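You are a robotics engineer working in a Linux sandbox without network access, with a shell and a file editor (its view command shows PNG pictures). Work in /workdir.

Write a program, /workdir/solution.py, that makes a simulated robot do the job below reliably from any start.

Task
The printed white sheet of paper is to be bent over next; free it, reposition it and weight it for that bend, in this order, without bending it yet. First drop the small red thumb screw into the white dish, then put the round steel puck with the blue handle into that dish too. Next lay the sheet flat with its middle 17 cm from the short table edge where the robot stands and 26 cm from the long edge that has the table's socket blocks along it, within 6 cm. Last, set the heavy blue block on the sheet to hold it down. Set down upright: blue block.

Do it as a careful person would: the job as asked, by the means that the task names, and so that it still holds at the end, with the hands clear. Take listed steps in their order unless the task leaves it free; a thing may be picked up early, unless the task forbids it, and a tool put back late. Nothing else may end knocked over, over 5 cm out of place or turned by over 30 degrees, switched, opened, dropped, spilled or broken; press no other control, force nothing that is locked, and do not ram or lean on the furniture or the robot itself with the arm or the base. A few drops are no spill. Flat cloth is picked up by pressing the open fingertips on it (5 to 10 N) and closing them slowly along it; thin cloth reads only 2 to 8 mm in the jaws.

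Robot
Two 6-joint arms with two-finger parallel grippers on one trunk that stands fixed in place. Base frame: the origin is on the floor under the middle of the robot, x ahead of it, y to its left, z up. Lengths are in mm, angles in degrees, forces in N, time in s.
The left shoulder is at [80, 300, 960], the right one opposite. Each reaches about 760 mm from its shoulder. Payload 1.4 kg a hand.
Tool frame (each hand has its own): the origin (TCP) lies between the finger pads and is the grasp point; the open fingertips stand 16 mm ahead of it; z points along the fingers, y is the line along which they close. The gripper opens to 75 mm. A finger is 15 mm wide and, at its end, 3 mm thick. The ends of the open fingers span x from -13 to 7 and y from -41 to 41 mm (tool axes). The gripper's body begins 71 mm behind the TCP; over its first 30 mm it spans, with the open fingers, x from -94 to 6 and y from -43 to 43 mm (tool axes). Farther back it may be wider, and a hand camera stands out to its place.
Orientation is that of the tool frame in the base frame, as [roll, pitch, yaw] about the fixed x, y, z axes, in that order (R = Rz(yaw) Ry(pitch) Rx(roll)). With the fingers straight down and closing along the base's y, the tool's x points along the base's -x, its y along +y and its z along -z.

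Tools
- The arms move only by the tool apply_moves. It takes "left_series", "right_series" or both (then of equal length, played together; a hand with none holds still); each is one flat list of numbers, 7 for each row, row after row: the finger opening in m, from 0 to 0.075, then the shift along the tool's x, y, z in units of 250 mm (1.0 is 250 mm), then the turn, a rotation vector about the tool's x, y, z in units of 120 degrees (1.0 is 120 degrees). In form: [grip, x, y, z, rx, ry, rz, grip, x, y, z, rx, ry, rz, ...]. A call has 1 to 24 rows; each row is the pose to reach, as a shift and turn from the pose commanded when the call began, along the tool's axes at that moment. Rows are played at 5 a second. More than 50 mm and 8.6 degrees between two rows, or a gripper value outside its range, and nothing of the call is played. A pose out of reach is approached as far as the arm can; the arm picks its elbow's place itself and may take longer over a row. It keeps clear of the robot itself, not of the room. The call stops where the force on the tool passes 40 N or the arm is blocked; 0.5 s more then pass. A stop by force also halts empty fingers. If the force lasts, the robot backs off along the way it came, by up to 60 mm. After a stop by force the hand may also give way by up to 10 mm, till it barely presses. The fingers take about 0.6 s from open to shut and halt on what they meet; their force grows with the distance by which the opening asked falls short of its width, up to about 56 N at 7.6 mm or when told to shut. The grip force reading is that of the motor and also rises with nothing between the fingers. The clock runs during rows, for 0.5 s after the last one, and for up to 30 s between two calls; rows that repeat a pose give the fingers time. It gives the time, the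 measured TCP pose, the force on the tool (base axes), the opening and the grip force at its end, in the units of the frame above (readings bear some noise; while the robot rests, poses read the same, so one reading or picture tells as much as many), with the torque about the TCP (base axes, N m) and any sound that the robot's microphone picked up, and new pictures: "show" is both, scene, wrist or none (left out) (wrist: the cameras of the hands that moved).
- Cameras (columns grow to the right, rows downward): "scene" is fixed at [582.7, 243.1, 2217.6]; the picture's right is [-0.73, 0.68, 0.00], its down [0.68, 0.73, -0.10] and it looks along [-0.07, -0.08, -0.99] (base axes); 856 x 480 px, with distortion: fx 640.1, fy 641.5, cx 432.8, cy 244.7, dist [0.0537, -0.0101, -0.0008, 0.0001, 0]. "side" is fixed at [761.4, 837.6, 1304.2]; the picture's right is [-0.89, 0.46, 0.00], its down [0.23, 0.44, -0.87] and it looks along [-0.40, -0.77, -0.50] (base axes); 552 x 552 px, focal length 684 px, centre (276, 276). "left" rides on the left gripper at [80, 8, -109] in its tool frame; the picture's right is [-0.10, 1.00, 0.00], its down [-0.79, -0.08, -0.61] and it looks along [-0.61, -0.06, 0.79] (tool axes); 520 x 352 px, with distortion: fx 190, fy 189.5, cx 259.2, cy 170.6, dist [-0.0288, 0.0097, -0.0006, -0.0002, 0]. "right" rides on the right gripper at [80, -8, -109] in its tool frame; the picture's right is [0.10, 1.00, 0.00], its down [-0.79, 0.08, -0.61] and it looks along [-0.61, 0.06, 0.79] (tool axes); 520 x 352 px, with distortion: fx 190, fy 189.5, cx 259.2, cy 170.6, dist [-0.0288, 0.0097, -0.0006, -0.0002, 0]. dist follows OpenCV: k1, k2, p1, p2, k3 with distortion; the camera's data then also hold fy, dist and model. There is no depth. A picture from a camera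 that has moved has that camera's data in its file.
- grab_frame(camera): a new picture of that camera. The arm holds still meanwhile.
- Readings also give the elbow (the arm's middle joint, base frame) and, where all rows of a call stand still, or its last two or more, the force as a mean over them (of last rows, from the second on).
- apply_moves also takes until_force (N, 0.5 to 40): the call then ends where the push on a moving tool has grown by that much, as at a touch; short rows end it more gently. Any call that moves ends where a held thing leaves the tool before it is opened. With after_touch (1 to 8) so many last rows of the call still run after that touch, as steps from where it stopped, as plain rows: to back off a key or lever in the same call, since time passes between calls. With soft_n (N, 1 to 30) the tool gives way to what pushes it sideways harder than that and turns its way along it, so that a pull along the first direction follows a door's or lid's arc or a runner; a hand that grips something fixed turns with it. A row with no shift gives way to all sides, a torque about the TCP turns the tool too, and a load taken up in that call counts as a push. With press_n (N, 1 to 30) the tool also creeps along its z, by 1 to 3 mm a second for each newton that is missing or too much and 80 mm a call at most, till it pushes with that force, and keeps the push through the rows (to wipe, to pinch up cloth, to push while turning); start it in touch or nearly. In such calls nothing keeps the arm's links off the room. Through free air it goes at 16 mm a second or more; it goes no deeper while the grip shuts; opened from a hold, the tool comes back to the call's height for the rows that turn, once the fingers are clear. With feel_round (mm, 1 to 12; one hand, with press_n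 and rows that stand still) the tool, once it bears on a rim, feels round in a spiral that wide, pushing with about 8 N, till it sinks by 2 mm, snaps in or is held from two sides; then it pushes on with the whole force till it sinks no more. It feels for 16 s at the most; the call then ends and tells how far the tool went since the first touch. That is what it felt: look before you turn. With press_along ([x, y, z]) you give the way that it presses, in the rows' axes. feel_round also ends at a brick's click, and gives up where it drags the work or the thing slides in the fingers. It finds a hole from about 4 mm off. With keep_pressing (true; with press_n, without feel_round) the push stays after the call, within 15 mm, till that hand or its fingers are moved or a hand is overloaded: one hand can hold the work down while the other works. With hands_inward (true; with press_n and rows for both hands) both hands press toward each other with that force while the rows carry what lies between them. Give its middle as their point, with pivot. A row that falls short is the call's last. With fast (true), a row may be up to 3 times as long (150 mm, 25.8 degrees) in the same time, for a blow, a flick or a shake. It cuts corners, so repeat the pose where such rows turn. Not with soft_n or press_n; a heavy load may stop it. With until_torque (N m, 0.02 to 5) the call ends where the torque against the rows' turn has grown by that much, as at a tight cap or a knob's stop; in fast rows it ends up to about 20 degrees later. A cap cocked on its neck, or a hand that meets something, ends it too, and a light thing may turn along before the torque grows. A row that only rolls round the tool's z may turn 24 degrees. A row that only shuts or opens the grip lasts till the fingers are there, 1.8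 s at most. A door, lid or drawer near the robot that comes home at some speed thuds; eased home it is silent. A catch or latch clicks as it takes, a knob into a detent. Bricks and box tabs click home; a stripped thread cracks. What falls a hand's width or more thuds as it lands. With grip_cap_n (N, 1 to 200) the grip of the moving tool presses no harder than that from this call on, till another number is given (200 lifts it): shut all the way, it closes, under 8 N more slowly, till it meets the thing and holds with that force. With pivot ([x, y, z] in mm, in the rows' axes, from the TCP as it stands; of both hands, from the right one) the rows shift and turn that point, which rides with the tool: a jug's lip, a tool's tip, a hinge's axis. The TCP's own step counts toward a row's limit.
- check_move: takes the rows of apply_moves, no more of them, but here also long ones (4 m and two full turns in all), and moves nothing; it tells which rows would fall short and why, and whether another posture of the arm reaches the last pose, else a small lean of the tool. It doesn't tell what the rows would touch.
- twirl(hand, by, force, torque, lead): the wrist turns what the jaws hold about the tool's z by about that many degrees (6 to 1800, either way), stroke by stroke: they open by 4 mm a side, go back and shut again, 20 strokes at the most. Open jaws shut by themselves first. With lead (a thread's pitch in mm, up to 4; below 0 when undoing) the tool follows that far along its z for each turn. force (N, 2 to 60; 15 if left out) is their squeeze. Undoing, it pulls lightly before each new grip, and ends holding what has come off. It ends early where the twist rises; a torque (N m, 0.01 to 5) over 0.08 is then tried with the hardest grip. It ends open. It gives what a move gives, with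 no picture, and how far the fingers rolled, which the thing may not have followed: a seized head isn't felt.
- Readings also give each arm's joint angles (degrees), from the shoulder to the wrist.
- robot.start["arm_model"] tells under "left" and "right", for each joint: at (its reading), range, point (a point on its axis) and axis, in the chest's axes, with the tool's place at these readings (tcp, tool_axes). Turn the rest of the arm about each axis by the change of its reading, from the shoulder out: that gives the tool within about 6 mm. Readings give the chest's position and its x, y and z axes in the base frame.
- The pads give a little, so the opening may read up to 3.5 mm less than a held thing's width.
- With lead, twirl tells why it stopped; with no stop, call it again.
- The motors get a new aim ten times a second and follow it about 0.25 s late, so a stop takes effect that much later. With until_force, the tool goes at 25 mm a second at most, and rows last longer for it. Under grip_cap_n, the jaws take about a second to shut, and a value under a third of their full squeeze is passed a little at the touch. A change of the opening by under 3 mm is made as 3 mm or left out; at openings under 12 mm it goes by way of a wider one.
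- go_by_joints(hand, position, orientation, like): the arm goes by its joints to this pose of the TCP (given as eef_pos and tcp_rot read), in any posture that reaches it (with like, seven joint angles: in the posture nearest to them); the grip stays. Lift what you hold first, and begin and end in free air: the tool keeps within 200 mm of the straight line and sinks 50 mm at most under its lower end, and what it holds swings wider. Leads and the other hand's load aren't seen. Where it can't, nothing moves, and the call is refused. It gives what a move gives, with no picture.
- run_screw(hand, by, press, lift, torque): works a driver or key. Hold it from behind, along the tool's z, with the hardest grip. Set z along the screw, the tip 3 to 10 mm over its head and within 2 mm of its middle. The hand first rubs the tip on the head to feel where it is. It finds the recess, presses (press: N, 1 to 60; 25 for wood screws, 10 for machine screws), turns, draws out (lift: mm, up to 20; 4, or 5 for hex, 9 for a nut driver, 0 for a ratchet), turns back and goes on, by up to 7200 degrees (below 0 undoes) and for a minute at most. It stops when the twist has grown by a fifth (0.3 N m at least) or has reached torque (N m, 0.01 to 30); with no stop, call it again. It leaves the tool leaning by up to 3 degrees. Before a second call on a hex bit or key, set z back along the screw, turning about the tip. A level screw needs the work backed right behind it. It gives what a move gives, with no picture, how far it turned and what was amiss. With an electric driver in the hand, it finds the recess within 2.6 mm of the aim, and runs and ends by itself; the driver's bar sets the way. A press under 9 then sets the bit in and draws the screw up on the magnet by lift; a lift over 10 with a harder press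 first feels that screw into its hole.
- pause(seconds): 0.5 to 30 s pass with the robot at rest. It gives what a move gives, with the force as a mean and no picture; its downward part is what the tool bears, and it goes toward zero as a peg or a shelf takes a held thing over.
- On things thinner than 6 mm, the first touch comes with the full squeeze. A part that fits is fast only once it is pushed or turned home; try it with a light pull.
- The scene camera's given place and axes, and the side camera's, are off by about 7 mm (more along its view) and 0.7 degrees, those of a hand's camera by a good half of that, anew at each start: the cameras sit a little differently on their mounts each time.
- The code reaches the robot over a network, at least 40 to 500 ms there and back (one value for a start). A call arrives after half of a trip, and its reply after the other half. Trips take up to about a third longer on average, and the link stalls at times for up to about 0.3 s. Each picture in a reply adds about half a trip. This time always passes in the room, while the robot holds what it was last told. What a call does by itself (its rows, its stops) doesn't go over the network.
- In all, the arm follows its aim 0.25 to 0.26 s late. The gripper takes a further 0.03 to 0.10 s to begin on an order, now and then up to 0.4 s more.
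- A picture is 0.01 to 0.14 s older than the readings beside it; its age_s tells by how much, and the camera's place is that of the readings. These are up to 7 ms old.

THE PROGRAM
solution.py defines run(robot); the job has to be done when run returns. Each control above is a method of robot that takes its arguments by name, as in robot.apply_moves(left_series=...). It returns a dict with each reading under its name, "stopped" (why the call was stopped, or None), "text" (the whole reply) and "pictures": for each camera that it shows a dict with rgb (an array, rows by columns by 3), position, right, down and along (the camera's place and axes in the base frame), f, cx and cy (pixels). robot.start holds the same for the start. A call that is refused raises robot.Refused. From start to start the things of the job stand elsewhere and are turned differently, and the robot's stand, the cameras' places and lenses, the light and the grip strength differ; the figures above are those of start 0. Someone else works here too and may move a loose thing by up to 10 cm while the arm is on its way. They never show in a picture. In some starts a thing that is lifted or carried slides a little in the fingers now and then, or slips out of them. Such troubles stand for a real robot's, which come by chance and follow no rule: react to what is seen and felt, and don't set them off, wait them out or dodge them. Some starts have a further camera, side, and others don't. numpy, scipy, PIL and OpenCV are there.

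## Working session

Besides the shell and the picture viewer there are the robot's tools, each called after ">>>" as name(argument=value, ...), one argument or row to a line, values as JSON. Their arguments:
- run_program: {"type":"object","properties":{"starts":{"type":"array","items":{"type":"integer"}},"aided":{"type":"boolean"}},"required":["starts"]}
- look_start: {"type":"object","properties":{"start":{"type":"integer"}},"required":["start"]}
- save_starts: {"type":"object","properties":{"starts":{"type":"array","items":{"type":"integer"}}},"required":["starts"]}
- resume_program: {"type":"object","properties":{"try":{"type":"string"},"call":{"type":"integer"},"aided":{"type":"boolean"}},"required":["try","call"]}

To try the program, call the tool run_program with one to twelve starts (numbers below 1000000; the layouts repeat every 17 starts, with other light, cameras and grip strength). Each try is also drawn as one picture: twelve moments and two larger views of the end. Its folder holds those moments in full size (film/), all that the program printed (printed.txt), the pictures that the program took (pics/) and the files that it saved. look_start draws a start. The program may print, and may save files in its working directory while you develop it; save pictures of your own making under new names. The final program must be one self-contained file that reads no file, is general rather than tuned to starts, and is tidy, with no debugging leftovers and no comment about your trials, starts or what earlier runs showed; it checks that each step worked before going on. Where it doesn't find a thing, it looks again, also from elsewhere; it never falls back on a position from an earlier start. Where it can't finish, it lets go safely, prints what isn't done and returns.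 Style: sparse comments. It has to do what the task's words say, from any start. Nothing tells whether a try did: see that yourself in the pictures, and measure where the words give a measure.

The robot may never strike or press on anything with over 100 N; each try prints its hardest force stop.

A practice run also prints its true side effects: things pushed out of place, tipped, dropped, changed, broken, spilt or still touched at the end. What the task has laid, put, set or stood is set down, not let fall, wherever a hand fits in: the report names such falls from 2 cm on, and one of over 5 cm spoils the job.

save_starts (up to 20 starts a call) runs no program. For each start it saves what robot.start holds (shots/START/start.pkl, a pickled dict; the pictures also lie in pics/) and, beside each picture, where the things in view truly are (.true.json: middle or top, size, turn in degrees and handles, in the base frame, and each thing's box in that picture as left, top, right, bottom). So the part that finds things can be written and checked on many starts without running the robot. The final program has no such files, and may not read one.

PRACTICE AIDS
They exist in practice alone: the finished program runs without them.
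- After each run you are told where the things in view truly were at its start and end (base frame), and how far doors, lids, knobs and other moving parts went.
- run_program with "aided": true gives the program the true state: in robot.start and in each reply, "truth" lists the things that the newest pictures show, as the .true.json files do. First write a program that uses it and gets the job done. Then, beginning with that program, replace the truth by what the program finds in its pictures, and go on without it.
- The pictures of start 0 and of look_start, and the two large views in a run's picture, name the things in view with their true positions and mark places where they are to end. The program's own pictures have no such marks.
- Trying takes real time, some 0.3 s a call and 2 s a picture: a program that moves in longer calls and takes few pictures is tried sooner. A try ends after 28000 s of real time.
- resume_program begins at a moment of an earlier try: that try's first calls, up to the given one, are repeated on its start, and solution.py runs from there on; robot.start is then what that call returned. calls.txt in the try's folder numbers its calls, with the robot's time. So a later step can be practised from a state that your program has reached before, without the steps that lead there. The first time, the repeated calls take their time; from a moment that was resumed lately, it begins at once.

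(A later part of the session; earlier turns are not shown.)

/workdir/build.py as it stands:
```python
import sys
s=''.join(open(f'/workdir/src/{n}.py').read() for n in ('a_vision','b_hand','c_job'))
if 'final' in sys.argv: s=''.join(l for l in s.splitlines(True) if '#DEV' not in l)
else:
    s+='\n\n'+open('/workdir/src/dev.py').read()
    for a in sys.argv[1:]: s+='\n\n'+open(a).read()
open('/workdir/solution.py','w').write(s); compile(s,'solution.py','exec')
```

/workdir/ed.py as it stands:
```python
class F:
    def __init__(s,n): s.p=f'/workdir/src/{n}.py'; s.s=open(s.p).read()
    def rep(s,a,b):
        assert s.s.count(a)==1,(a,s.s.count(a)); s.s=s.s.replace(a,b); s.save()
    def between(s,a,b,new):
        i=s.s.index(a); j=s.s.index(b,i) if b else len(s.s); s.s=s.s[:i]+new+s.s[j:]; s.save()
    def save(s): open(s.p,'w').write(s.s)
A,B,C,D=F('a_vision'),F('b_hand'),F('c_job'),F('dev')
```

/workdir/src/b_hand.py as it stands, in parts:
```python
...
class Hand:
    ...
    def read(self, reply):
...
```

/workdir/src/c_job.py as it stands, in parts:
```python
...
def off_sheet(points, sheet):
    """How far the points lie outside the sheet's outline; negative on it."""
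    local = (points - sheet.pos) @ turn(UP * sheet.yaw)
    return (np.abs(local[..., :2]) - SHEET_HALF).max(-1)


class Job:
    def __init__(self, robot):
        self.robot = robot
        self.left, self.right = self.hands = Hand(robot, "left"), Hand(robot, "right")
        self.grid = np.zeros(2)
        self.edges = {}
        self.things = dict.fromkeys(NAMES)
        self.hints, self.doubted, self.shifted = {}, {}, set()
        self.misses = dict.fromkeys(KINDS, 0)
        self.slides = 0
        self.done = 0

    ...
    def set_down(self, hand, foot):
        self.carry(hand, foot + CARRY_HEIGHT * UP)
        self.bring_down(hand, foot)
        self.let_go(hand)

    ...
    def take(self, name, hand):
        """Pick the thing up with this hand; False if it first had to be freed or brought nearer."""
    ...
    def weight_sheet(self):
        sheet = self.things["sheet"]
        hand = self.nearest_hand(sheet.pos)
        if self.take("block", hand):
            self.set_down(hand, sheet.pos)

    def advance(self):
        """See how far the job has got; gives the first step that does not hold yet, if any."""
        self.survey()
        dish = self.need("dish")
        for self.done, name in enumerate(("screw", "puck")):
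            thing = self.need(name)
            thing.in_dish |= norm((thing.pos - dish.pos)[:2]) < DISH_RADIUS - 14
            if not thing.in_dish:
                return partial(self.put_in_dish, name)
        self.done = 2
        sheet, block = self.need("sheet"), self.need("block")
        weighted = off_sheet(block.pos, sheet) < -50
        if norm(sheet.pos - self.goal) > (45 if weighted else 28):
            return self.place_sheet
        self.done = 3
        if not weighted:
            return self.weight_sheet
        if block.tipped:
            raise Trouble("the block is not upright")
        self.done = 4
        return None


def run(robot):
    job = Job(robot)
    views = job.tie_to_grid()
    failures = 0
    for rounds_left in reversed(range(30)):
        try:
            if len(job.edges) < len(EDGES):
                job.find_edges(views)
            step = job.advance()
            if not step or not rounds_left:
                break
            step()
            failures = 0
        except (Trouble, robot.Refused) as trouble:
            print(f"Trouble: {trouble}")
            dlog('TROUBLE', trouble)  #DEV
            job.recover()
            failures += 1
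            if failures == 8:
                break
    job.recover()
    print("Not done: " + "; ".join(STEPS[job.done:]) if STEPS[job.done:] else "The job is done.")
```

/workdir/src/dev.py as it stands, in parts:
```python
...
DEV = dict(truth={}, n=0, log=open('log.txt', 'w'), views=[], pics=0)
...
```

>>> run_program(
  starts=[100,101,102,103,104,105,106,107,108,109,110,111],
)

```text
start 100: the program ran to its end; ended at 255 s after 154 calls; force stops 0; side effects: none; picture: runs/026_start100/film.png
truly, at the start (base frame, mm): thumb screw middle [566.0, 83.0, 814.0], turned -133.0 degrees; porcelain dish middle [466.0, 339.0, 826.0], turned -179.0 degrees; polishing puck middle [528.0, 147.0, 825.0], turned -124.0 degrees; data sheet middle [550.0, 0.0, 800.0], its own corners [[478.0, -167.0, 800.0], [684.0, -123.0, 800.0], [622.0, 167.0, 801.0], [416.0, 123.0, 800.0]], 100% lying open; riser block middle [637.0, 226.0, 827.0], turned -150.0 degrees
truly, at the end (base frame, mm): thumb screw middle [488.0, 346.0, 818.0], turned -111.0 degrees; porcelain dish middle [473.0, 341.0, 826.0], turned -173.0 degrees; polishing puck middle [459.0, 337.0, 834.0], turned -96.0 degrees; data sheet middle [555.0, -193.0, 800.0], its own corners [[484.0, -360.0, 800.0], [689.0, -316.0, 800.0], [627.0, -26.0, 800.0], [421.0, -70.0, 800.0]], 100% lying open; riser block middle [552.0, -192.0, 828.0], turned -168.0 degrees
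truly, parts that move: first detector console clear button slides from 0 (shut) to 3 (open) mm: -0 at the start, -0 to -0 on the way, -0 at the end; first detector console power switch turns from -7 (shut) to 7 (open) degrees: -7 at the start, -7 to -7 on the way, -7 at the end; first detector console store button slides from 0 (shut) to 3 (open) mm: -0 at the start, -0 to -0 on the way, -0 at the end; first detector console lamp knob turns from 0 (shut) to 220 (open) degrees: 0 at the start, 0 to 0 on the way, 0 at the end; first detector console bias knob turns from 0 (shut) to 165 (open) degrees: 0 at the start, 0 to 0 on the way, 0 at the end; first detector console sensor knob turns from 0 (shut) to 165 (open) degrees: 0 at the start, 0 to 0 on the way, 0 at the end
Trouble: the screw is not in the fingers
The job is done.

start 101: the program ran to its end; ended at 304 s after 166 calls; force stops 0; side effects: none; picture: runs/026_start101/film.png
truly, at the start (base frame, mm): thumb screw middle [542.0, 95.0, 814.0], turned 149.0 degrees; porcelain dish middle [522.0, 242.0, 826.0], turned -171.0 degrees; polishing puck middle [661.0, 3.0, 825.0], turned 99.0 degrees; data sheet middle [550.0, 0.0, 800.0], its own corners [[478.0, -167.0, 800.0], [684.0, -123.0, 800.0], [622.0, 167.0, 801.0], [416.0, 123.0, 800.0]], 100% lying open; riser block middle [670.0, 297.0, 827.0], turned 91.0 degrees
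truly, at the end (base frame, mm): thumb screw middle [538.0, 241.0, 818.0], turned 156.0 degrees; porcelain dish middle [521.0, 242.0, 826.0], turned -172.0 degrees; polishing puck middle [508.0, 245.0, 834.0], turned 116.0 degrees; data sheet middle [553.0, -193.0, 800.0], its own corners [[484.0, -361.0, 800.0], [688.0, -315.0, 800.0], [623.0, -25.0, 800.0], [418.0, -72.0, 800.0]], 100% lying open; riser block middle [550.0, -192.0, 828.0], turned 12.0 degrees
truly, parts that move: first detector console power switch turns from -7 (shut) to 7 (open) degrees: -7 at the start, -7 to -7 on the way, -7 at the end; first detector console store button slides from 0 (shut) to 3 (open) mm: -0 at the start, -0 to -0 on the way, -0 at the end; first detector console lamp knob turns from 0 (shut) to 220 (open) degrees: 0 at the start, 0 to 0 on the way, 0 at the end; first detector console clear button slides from 0 (shut) to 3 (open) mm: -0 at the start, -0 to -0 on the way, -0 at the end; first detector console bias knob turns from 0 (shut) to 165 (open) degrees: 0 at the start, 0 to 0 on the way, 0 at the end; first detector console sensor knob turns from 0 (shut) to 165 (open) degrees: 0 at the start, 0 to 0 on the way, 0 at the end
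The job is done.

start 102: the program ran to its end; ended at 259 s after 150 calls; force stops 0; side effects: none; picture: runs/026_start102/film.png
truly, at the start (base frame, mm): thumb screw middle [463.0, 78.0, 814.0], turned 105.0 degrees; porcelain dish middle [439.0, 344.0, 826.0], turned 111.0 degrees; polishing puck middle [645.0, 142.0, 825.0], turned -9.0 degrees; data sheet middle [550.0, 50.0, 800.0], its own corners [[478.0, -117.0, 800.0], [684.0, -73.0, 800.0], [622.0, 217.0, 800.0], [416.0, 173.0, 800.0]], 100% lying open; riser block middle [635.0, 388.0, 827.0], turned -130.0 degrees
truly, at the end (base frame, mm): thumb screw middle [463.0, 346.0, 818.0], turned 137.0 degrees; porcelain dish middle [447.0, 344.0, 826.0], turned 110.0 degrees; polishing puck middle [434.0, 343.0, 836.0], turned 12.0 degrees; data sheet middle [549.0, -142.0, 800.0], its own corners [[478.0, -310.0, 800.0], [683.0, -264.0, 800.0], [619.0, 26.0, 800.0], [414.0, -20.0, 800.0]], 100% lying open; riser block middle [543.0, -139.0, 828.0], turned -162.0 degrees
truly, parts that move: first detector console power switch turns from -7 (shut) to 7 (open) degrees: -7 at the start, -7 to -7 on the way, -7 at the end; first detector console store button slides from 0 (shut) to 3 (open) mm: -0 at the start, -0 to -0 on the way, -0 at the end; first detector console clear button slides from 0 (shut) to 3 (open) mm: -0 at the start, -0 to -0 on the way, -0 at the end; first detector console lamp knob turns from 0 (shut) to 220 (open) degrees: 0 at the start, 0 to 0 on the way, 0 at the end; first detector console bias knob turns from 0 (shut) to 165 (open) degrees: 0 at the start, 0 to 0 on the way, 0 at the end; first detector console sensor knob turns from 0 (shut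) to 165 (open) degrees: 0 at the start, 0 to 0 on the way, 0 at the end
Trouble: the block is not seen where it was
The job is done.

start 103: the program ran to its end; ended at 238 s after 134 calls; force stops 0; side effects: none; picture: runs/026_start103/film.png
truly, at the start (base frame, mm): thumb screw middle [489.0, 77.0, 814.0], turned 8.0 degrees; porcelain dish middle [430.0, 302.0, 826.0], turned -140.0 degrees; polishing puck middle [567.0, 132.0, 825.0], turned -113.0 degrees; data sheet middle [550.0, 0.0, 800.0], its own corners [[478.0, -167.0, 800.0], [684.0, -123.0, 800.0], [622.0, 167.0, 801.0], [416.0, 123.0, 800.0]], 100% lying open; riser block middle [557.0, 285.0, 827.0], turned 169.0 degrees
truly, at the end (base frame, mm): thumb screw middle [446.0, 305.0, 818.0], turned 26.0 degrees; porcelain dish middle [430.0, 302.0, 826.0], turned -140.0 degrees; polishing puck middle [416.0, 302.0, 834.0], turned -89.0 degrees; data sheet middle [548.0, -188.0, 800.0], its own corners [[476.0, -355.0, 800.0], [681.0, -312.0, 800.0], [620.0, -21.0, 800.0], [415.0, -65.0, 800.0]], 100% lying open; riser block middle [546.0, -187.0, 828.0], turned 102.0 degrees
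truly, parts that move: first detector console power switch turns from -7 (shut) to 7 (open) degrees: -7 at the start, -7 to -7 on the way, -7 at the end; first detector console store button slides from 0 (shut) to 3 (open) mm: -0 at the start, -0 to -0 on the way, -0 at the end; first detector console clear button slides from 0 (shut) to 3 (open) mm: -0 at the start, -0 to -0 on the way, -0 at the end; first detector console lamp knob turns from 0 (shut) to 220 (open) degrees: 0 at the start, 0 to 0 on the way, 0 at the end; first detector console bias knob turns from 0 (shut) to 165 (open) degrees: 0 at the start, 0 to 0 on the way, 0 at the end; first detector console sensor knob turns from 0 (shut) to 165 (open) degrees: 0 at the start, 0 to 0 on the way, 0 at the end
The job is done.

start 104: the program ran to its end; ended at 214 s after 132 calls; force stops 0; side effects: none; picture: runs/026_start104/film.png
truly, at the start (base frame, mm): thumb screw middle [619.0, 55.0, 814.0], turned -113.0 degrees; porcelain dish middle [434.0, 310.0, 826.0], turned -83.0 degrees; polishing puck middle [548.0, -17.0, 825.0], turned 107.0 degrees; data sheet middle [550.0, 0.0, 800.0], its own corners [[478.0, -167.0, 800.0], [684.0, -123.0, 800.0], [622.0, 167.0, 800.0], [416.0, 123.0, 800.0]], 100% lying open; riser block middle [627.0, 351.0, 827.0], turned 159.0 degrees
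truly, at the end (base frame, mm): thumb screw middle [458.0, 312.0, 818.0], turned -87.0 degrees; porcelain dish middle [442.0, 311.0, 826.0], turned -84.0 degrees; polishing puck middle [429.0, 312.0, 837.0], turned 141.0 degrees; data sheet middle [547.0, -189.0, 800.0], its own corners [[483.0, -359.0, 800.0], [687.0, -306.0, 800.0], [612.0, -19.0, 800.0], [408.0, -72.0, 800.0]], 100% lying open; riser block middle [544.0, -187.0, 828.0], turned 102.0 degrees
truly, parts that move: first detector console power switch turns from -7 (shut) to 7 (open) degrees: -7 at the start, -7 to -7 on the way, -7 at the end; first detector console store button slides from 0 (shut) to 3 (open) mm: -0 at the start, -0 to -0 on the way, -0 at the end; first detector console lamp knob turns from 0 (shut) to 220 (open) degrees: 0 at the start, 0 to 0 on the way, 0 at the end; first detector console clear button slides from 0 (shut) to 3 (open) mm: -0 at the start, -0 to -0 on the way, -0 at the end; first detector console bias knob turns from 0 (shut) to 165 (open) degrees: 0 at the start, 0 to 0 on the way, 0 at the end; first detector console sensor knob turns from 0 (shut) to 165 (open) degrees: 0 at the start, 0 to 0 on the way, 0 at the end
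The job is done.

start 105: the program ran to its end; ended at 257 s after 141 calls; force stops 0; side effects: none; picture: runs/026_start105/film.png
truly, at the start (base frame, mm): thumb screw middle [527.0, 130.0, 814.0], turned -163.0 degrees; porcelain dish middle [425.0, 219.0, 826.0], turned -86.0 degrees; polishing puck middle [492.0, -61.0, 825.0], turned 49.0 degrees; data sheet middle [550.0, 0.0, 800.0], its own corners [[478.0, -167.0, 800.0], [684.0, -123.0, 800.0], [622.0, 167.0, 801.0], [416.0, 123.0, 800.0]], 100% lying open; riser block middle [581.0, 303.0, 827.0], turned 166.0 degrees
truly, at the end (base frame, mm): thumb screw middle [441.0, 217.0, 818.0], turned -164.0 degrees; porcelain dish middle [424.0, 220.0, 826.0], turned -86.0 degrees; polishing puck middle [412.0, 222.0, 836.0], turned 76.0 degrees; data sheet middle [550.0, -194.0, 800.0], its own corners [[482.0, -363.0, 800.0], [686.0, -314.0, 800.0], [617.0, -25.0, 800.0], [413.0, -74.0, 800.0]], 100% lying open; riser block middle [548.0, -194.0, 828.0], turned 102.0 degrees
truly, parts that move: first detector console power switch turns from -7 (shut) to 7 (open) degrees: -7 at the start, -7 to -7 on the way, -7 at the end; first detector console store button slides from 0 (shut) to 3 (open) mm: -0 at the start, -0 to -0 on the way, -0 at the end; first detector console lamp knob turns from 0 (shut) to 220 (open) degrees: 0 at the start, 0 to 0 on the way, 0 at the end; first detector console clear button slides from 0 (shut) to 3 (open) mm: -0 at the start, -0 to -0 on the way, -0 at the end; first detector console sensor knob turns from 0 (shut) to 165 (open) degrees: 0 at the start, 0 to 0 on the way, 0 at the end
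The job is done.

start 106: the program ran to its end; ended at 275 s after 143 calls; force stops 0; side effects: none; picture: runs/026_start106/film.png
truly, at the start (base frame, mm): thumb screw middle [476.0, -46.0, 814.0], turned 128.0 degrees; porcelain dish middle [463.0, 220.0, 826.0], turned -177.0 degrees; polishing puck middle [534.0, 51.0, 825.0], turned 4.0 degrees; data sheet middle [550.0, -50.0, 800.0], its own corners [[478.0, -217.0, 800.0], [684.0, -173.0, 800.0], [622.0, 117.0, 801.0], [416.0, 73.0, 800.0]], 100% lying open; riser block middle [636.0, 267.0, 827.0], turned 124.0 degrees
truly, at the end (base frame, mm): thumb screw middle [480.0, 218.0, 818.0], turned 154.0 degrees; porcelain dish middle [463.0, 220.0, 826.0], turned -178.0 degrees; polishing puck middle [451.0, 223.0, 837.0], turned 21.0 degrees; data sheet middle [557.0, -240.0, 800.0], its own corners [[479.0, -404.0, 800.0], [686.0, -369.0, 800.0], [635.0, -76.0, 800.0], [428.0, -112.0, 800.0]], 100% lying open; riser block middle [556.0, -236.0, 828.0], turned 97.0 degrees
truly, parts that move: first detector console store button slides from 0 (shut) to 3 (open) mm: -0 at the start, -0 to -0 on the way, -0 at the end; first detector console power switch turns from -7 (shut) to 7 (open) degrees: -7 at the start, -7 to -7 on the way, -7 at the end; first detector console clear button slides from 0 (shut) to 3 (open) mm: -0 at the start, -0 to -0 on the way, -0 at the end; first detector console lamp knob turns from 0 (shut) to 220 (open) degrees: 0 at the start, 0 to 0 on the way, 0 at the end; first detector console sensor knob turns from 0 (shut) to 165 (open) degrees: 0 at the start, 0 to 0 on the way, 0 at the end
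The job is done.

start 107: the program ran to its end; ended at 283 s after 166 calls; force stops 0; side effects: none; picture: runs/026_start107/film.png
truly, at the start (base frame, mm): thumb screw middle [596.0, 94.0, 814.0], turned 32.0 degrees; porcelain dish middle [493.0, 258.0, 826.0], turned 92.0 degrees; polishing puck middle [686.0, -95.0, 825.0], turned 73.0 degrees; data sheet middle [600.0, 0.0, 800.0], its own corners [[528.0, -167.0, 800.0], [734.0, -123.0, 800.0], [672.0, 167.0, 801.0], [466.0, 123.0, 800.0]], 100% lying open; riser block middle [713.0, 319.0, 827.0], turned 163.0 degrees
truly, at the end (base frame, mm): thumb screw middle [512.0, 258.0, 818.0], turned 47.0 degrees; porcelain dish middle [495.0, 258.0, 826.0], turned 92.0 degrees; polishing puck middle [482.0, 259.0, 836.0], turned 113.0 degrees; data sheet middle [606.0, -188.0, 800.0], its own corners [[530.0, -353.0, 800.0], [736.0, -315.0, 800.0], [683.0, -23.0, 800.0], [476.0, -61.0, 800.0]], 100% lying open; riser block middle [606.0, -184.0, 828.0], turned 101.0 degrees
truly, parts that move: first detector console power switch turns from -7 (shut) to 7 (open) degrees: -7 at the start, -7 to -7 on the way, -7 at the end; first detector console store button slides from 0 (shut) to 3 (open) mm: -0 at the start, -0 to -0 on the way, -0 at the end; first detector console lamp knob turns from 0 (shut) to 220 (open) degrees: 0 at the start, 0 to 0 on the way, 0 at the end; first detector console bias knob turns from 0 (shut) to 165 (open) degrees: 0 at the start, 0 to 0 on the way, 0 at the end; first detector console sensor knob turns from 0 (shut) to 165 (open) degrees: 0 at the start, 0 to 0 on the way, 0 at the end; first detector console clear button slides from 0 (shut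) to 3 (open) mm: -0 at the start, -0 to -0 on the way, -0 at the end
The job is done.

start 108: the program ran to its end; ended at 366 s after 187 calls; force stops 0; side effects: none; picture: runs/026_start108/film.png
truly, at the start (base frame, mm): thumb screw middle [532.0, 105.0, 814.0], turned 48.0 degrees; porcelain dish middle [436.0, 301.0, 826.0], turned -172.0 degrees; polishing puck middle [467.0, -42.0, 825.0], turned -129.0 degrees; data sheet middle [550.0, -50.0, 800.0], its own corners [[478.0, -217.0, 800.0], [684.0, -173.0, 800.0], [622.0, 117.0, 801.0], [416.0, 73.0, 800.0]], 100% lying open; riser block middle [629.0, 291.0, 827.0], turned -19.0 degrees
truly, at the end (base frame, mm): thumb screw middle [453.0, 302.0, 818.0], turned 70.0 degrees; porcelain dish middle [436.0, 301.0, 826.0], turned -172.0 degrees; polishing puck middle [422.0, 301.0, 834.0], turned -86.0 degrees; data sheet middle [551.0, -239.0, 800.0], its own corners [[474.0, -404.0, 800.0], [680.0, -367.0, 800.0], [628.0, -75.0, 801.0], [422.0, -111.0, 800.0]], 100% lying open; riser block middle [527.0, -165.0, 828.0], turned -71.0 degrees
truly, parts that move: first detector console power switch turns from -7 (shut) to 7 (open) degrees: -7 at the start, -7 to -7 on the way, -7 at the end; first detector console store button slides from 0 (shut) to 3 (open) mm: -0 at the start, -0 to -0 on the way, -0 at the end; first detector console lamp knob turns from 0 (shut) to 220 (open) degrees: 0 at the start, 0 to 0 on the way, 0 at the end; first detector console clear button slides from 0 (shut) to 3 (open) mm: -0 at the start, -0 to -0 on the way, -0 at the end; first detector console bias knob turns from 0 (shut) to 165 (open) degrees: 0 at the start, 0 to 0 on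 the way, 0 at the end; first detector console sensor knob turns from 0 (shut) to 165 (open) degrees: 0 at the start, 0 to 0 on the way, 0 at the end
Trouble: the block is not seen where it was
Trouble: stopped in row 5 (left hand): the held thing left the tool; the commanded pose is now the measured one
Trouble: stopped in row 7 (left hand): the held thing left the tool; the commanded pose is now the measured one
Trouble: stopped in row 1 (right hand): the held thing left the tool; the commanded pose is now the measured one
Trouble: stopped in row 14 (right hand): the held thing left the tool; the commanded pose is now the measured one
The job is done.

start 109: the program ran to its end; ended at 232 s after 134 calls; force stops 0; side effects: none; picture: runs/026_start109/film.png
truly, at the start (base frame, mm): thumb screw middle [509.0, -15.0, 814.0], turned 173.0 degrees; porcelain dish middle [487.0, 299.0, 826.0], turned -64.0 degrees; polishing puck middle [481.0, -97.0, 825.0], turned 92.0 degrees; data sheet middle [550.0, -50.0, 800.0], its own corners [[478.0, -217.0, 800.0], [684.0, -173.0, 800.0], [622.0, 117.0, 800.0], [416.0, 73.0, 800.0]], 100% lying open; riser block middle [668.0, 151.0, 827.0], turned -97.0 degrees
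truly, at the end (base frame, mm): thumb screw middle [503.0, 302.0, 818.0], turned -158.0 degrees; porcelain dish middle [486.0, 299.0, 826.0], turned -64.0 degrees; polishing puck middle [472.0, 299.0, 834.0], turned 136.0 degrees; data sheet middle [549.0, -241.0, 800.0], its own corners [[479.0, -409.0, 800.0], [684.0, -363.0, 800.0], [619.0, -73.0, 800.0], [414.0, -119.0, 800.0]], 100% lying open; riser block middle [548.0, -241.0, 828.0], turned -174.0 degrees
truly, parts that move: first detector console power switch turns from -7 (shut) to 7 (open) degrees: -7 at the start, -7 to -7 on the way, -7 at the end; first detector console store button slides from 0 (shut) to 3 (open) mm: -0 at the start, -0 to -0 on the way, -0 at the end; first detector console clear button slides from 0 (shut) to 3 (open) mm: -0 at the start, -0 to -0 on the way, -0 at the end; first detector console bias knob turns from 0 (shut) to 165 (open) degrees: 0 at the start, 0 to 0 on the way, 0 at the end; first detector console sensor knob turns from 0 (shut) to 165 (open) degrees: 0 at the start, 0 to 0 on the way, 0 at the end; first detector console lamp knob turns from 0 (shut) to 220 (open) degrees: 0 at the start, 0 to 0 on the way, 0 at the end
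The job is done.

start 110: the program ran to its end; ended at 270 s after 157 calls; force stops 0; side effects: none; picture: runs/026_start110/film.png
truly, at the start (base frame, mm): thumb screw middle [523.0, -36.0, 814.0], turned 7.0 degrees; porcelain dish middle [457.0, 314.0, 826.0], turned -59.0 degrees; polishing puck middle [646.0, 76.0, 825.0], turned -61.0 degrees; data sheet middle [550.0, 0.0, 800.0], its own corners [[478.0, -167.0, 800.0], [684.0, -123.0, 800.0], [622.0, 167.0, 800.0], [416.0, 123.0, 800.0]], 100% lying open; riser block middle [619.0, 357.0, 827.0], turned -151.0 degrees
truly, at the end (base frame, mm): thumb screw middle [477.0, 314.0, 818.0], turned 44.0 degrees; porcelain dish middle [460.0, 314.0, 826.0], turned -59.0 degrees; polishing puck middle [446.0, 314.0, 834.0], turned -38.0 degrees; data sheet middle [554.0, -195.0, 800.0], its own corners [[481.0, -362.0, 800.0], [687.0, -320.0, 800.0], [628.0, -29.0, 800.0], [422.0, -70.0, 800.0]], 100% lying open; riser block middle [552.0, -198.0, 828.0], turned 100.0 degrees
truly, parts that move: first detector console clear button slides from 0 (shut) to 3 (open) mm: -0 at the start, -0 to -0 on the way, -0 at the end; first detector console store button slides from 0 (shut) to 3 (open) mm: -0 at the start, -0 to -0 on the way, -0 at the end; first detector console power switch turns from -7 (shut) to 7 (open) degrees: -7 at the start, -7 to -7 on the way, -7 at the end; first detector console bias knob turns from 0 (shut) to 165 (open) degrees: 0 at the start, 0 to 0 on the way, 0 at the end; first detector console lamp knob turns from 0 (shut) to 220 (open) degrees: 0 at the start, 0 to 0 on the way, 0 at the end; first detector console sensor knob turns from 0 (shut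) to 165 (open) degrees: 0 at the start, 0 to 0 on the way, 0 at the end
Trouble: stopped in row 10 (left hand): the held thing left the tool; the commanded pose is now the measured one
The job is done.

start 111: the program ran to its end; ended at 284 s after 164 calls; force stops 0; side effects: none; picture: runs/026_start111/film.png
truly, at the start (base frame, mm): thumb screw middle [637.0, 146.0, 814.0], turned -50.0 degrees; porcelain dish middle [484.0, 266.0, 826.0], turned -43.0 degrees; polishing puck middle [579.0, -29.0, 825.0], turned -46.0 degrees; data sheet middle [600.0, 0.0, 800.0], its own corners [[528.0, -167.0, 800.0], [734.0, -123.0, 800.0], [672.0, 167.0, 800.0], [466.0, 123.0, 800.0]], 100% lying open; riser block middle [625.0, 308.0, 827.0], turned 131.0 degrees
truly, at the end (base frame, mm): thumb screw middle [508.0, 265.0, 818.0], turned -50.0 degrees; porcelain dish middle [491.0, 265.0, 826.0], turned -43.0 degrees; polishing puck middle [478.0, 268.0, 836.0], turned -18.0 degrees; data sheet middle [596.0, -191.0, 800.0], its own corners [[525.0, -359.0, 800.0], [730.0, -313.0, 800.0], [666.0, -23.0, 800.0], [461.0, -69.0, 800.0]], 100% lying open; riser block middle [593.0, -190.0, 828.0], turned 11.0 degrees
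truly, parts that move: first detector console power switch turns from -7 (shut) to 7 (open) degrees: -7 at the start, -7 to -7 on the way, -7 at the end; first detector console store button slides from 0 (shut) to 3 (open) mm: -0 at the start, -0 to -0 on the way, -0 at the end; first detector console lamp knob turns from 0 (shut) to 220 (open) degrees: 0 at the start, 0 to 0 on the way, 0 at the end; first detector console clear button slides from 0 (shut) to 3 (open) mm: -0 at the start, -0 to -0 on the way, -0 at the end; first detector console bias knob turns from 0 (shut) to 165 (open) degrees: 0 at the start, 0 to 0 on the way, 0 at the end; first detector console sensor knob turns from 0 (shut) to 165 (open) degrees: 0 at the start, 0 to 0 on the way, 0 at the end
Trouble: stopped in row 8 (left hand): the held thing left the tool; the commanded pose is now the measured one
The job is done.
```

View /workdir/runs/026_start108/film.png

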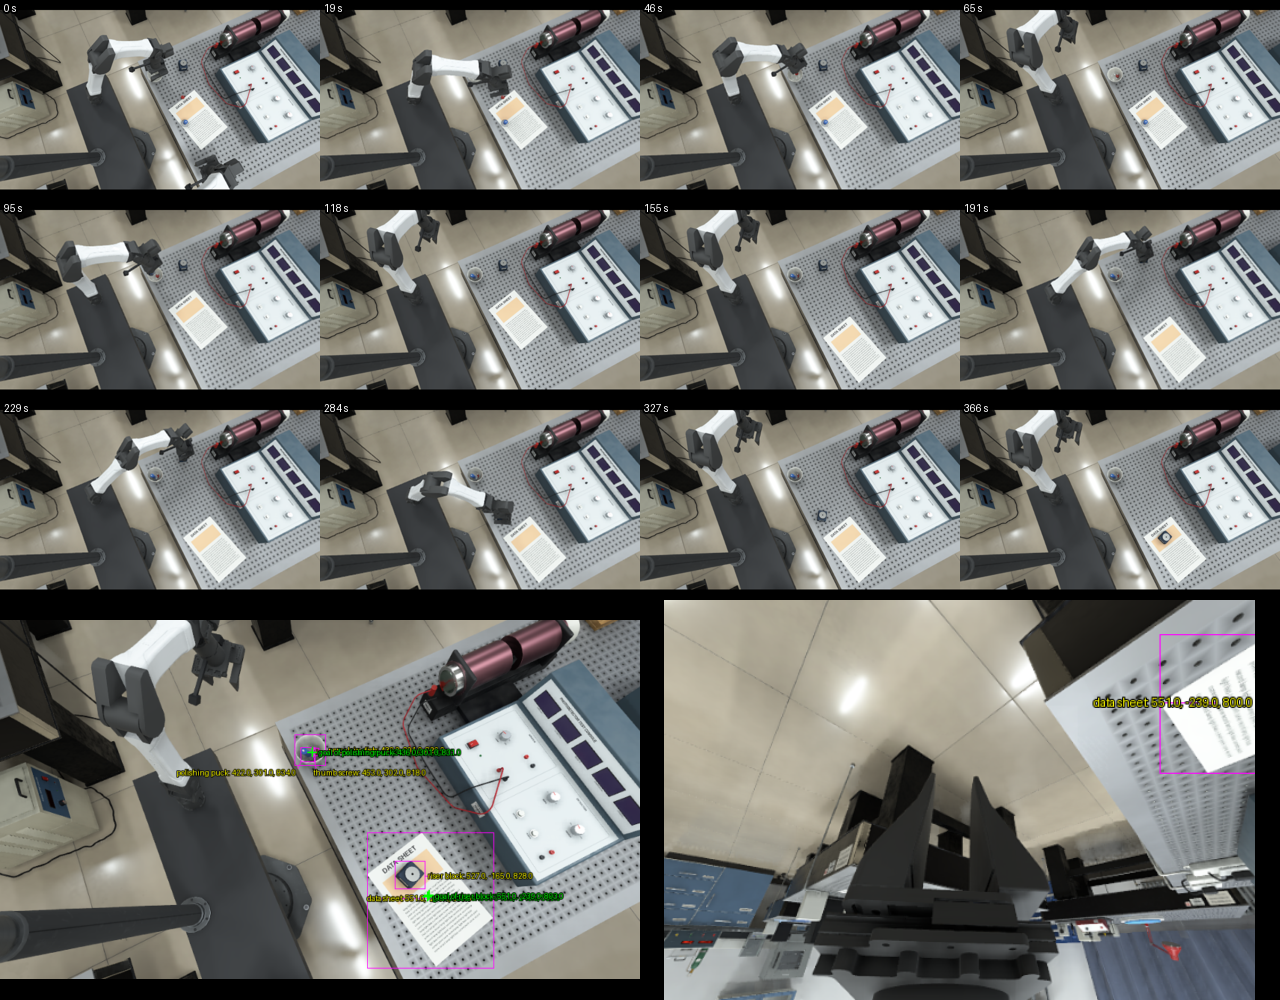

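```bash
cd /workdir && python3 - <<'E'
import glob,re
for f in sorted(glob.glob('runs/*/log.txt')):
    L=open(f).read().splitlines()
    for i,l in enumerate(L):
        if l.startswith('TROUBLE') and ('left the tool' in l or 'not in the fingers' in l):
            rel=[x for x in L[i:i+3] if 'AT RELEASE' in x]
            if not rel: continue
            name=rel[0].split()[2]
            nxt=[x for x in L[i+2:i+16] if x.strip().startswith(name+' ')]
            h=float(re.search(r'\[[-\d.]+ [-\d.]+ ([\d.]+)\]',rel[0])[1])-800
            if nxt and h>8: print(f.split('/')[1],name,'h%.0f'%h,'IN' if ' IN ' in nxt[0] else '',re.search(r'tilt \d+|$',nxt[0])[0],end=' | ')
E
```

```text
011_start11 puck h39  tilt 0 | 013_start11 puck h44  tilt 0 | 013_start11 puck h32  tilt 0 | 013_start16 puck h35  tilt 0 | 013_start25 block h71  tilt 0 | 013_start25 block h55  tilt 0 | 013_start25 block h78  tilt 0 | 013_start25 block h68  tilt 0 | 013_start26 block h92  tilt 0 | 017_start37 block h89  tilt 0 | 017_start40 block h87  tilt 0 | 017_start43 block h64  tilt 0 | 018_start46 puck h77  tilt 105 | 018_start60 block h88  tilt 0 | 018_start60 block h76  tilt 0 | 021_start61 puck h84  tilt 105 | 021_start62 block h116  tilt 0 | 021_start63 block h80  tilt 0 | 021_start67 block h127  tilt 0 | 021_start71 block h85  tilt 0 | 025_start75 block h96  tilt 0 | 025_start75 block h50  tilt 0 | 025_start81 puck h35  tilt 0 | 025_start81 block h76  tilt 0 | 
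```

```bash
cd /workdir && python3 - <<'E'
from ed import *
C.rep('''        self.slides = 0
''','''        self.slides, self.block_set = 0, False
''')
C.rep('''        if self.take("block", hand):
            self.set_down(hand, sheet.pos)
''','''        if self.take("block", hand):
            self.set_down(hand, sheet.pos)
            self.block_set = True
''')
C.rep('''        weighted = off_sheet(block.pos, sheet) < -50
        if norm(sheet.pos - self.goal) > (45 if weighted else 28):
''','''        self.block_set &= norm((block.pos - sheet.pos)[:2]) < 35
        if norm(sheet.pos - self.goal) > (45 if self.block_set else 28):
''')
C.rep('if not weighted:','if not self.block_set:')
C.rep('reversed(range(30))','reversed(range(40))')
C.rep('failures == 8','failures == 12')
E
python3 build.py; sed -n '$p' runs/026_start108/calls.txt
```

```text
187 365.9 s grab_frame
```

>>> resume_program(
  try="026_start108",
  call=186,
  aided=true,
)

```text
start 108: the program ran to its end; ended at 435 s after 42 calls; force stops 0; side effects: none; picture: runs/027_start108/film.png
truly, at the start (base frame, mm): thumb screw middle [532.0, 105.0, 814.0], turned 48.0 degrees; porcelain dish middle [436.0, 301.0, 826.0], turned -172.0 degrees; polishing puck middle [467.0, -42.0, 825.0], turned -129.0 degrees; data sheet middle [550.0, -50.0, 800.0], its own corners [[478.0, -217.0, 800.0], [684.0, -173.0, 800.0], [622.0, 117.0, 801.0], [416.0, 73.0, 800.0]], 100% lying open; riser block middle [629.0, 291.0, 827.0], turned -19.0 degrees
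truly, at the end (base frame, mm): thumb screw middle [453.0, 302.0, 818.0], turned 70.0 degrees; porcelain dish middle [436.0, 301.0, 826.0], turned -172.0 degrees; polishing puck middle [422.0, 301.0, 834.0], turned -86.0 degrees; data sheet middle [551.0, -239.0, 800.0], its own corners [[474.0, -404.0, 800.0], [680.0, -367.0, 800.0], [629.0, -75.0, 800.0], [422.0, -111.0, 800.0]], 100% lying open; riser block middle [551.0, -237.0, 828.0], turned -83.0 degrees
truly, parts that move: first detector console power switch turns from -7 (shut) to 7 (open) degrees: -7 at the start, -7 to -7 on the way, -7 at the end; first detector console store button slides from 0 (shut) to 3 (open) mm: -0 at the start, -0 to -0 on the way, -0 at the end; first detector console lamp knob turns from 0 (shut) to 220 (open) degrees: 0 at the start, 0 to 0 on the way, 0 at the end; first detector console clear button slides from 0 (shut) to 3 (open) mm: -0 at the start, -0 to -0 on the way, -0 at the end; first detector console bias knob turns from 0 (shut) to 165 (open) degrees: 0 at the start, 0 to 0 on the way, 0 at the end; first detector console sensor knob turns from 0 (shut) to 165 (open) degrees: 0 at the start, 0 to 0 on the way, 0 at the end
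The job is done.
```

```bash
cd /workdir && python3 build.py final; awk 'length>120' solution.py; grep -c "DEV\|dlog\|truth" solution.py; md5sum solution.py; cp solution.py final_v2.py
```

```text
0
9609a28c7e53693a80222814e275725b  solution.py
```

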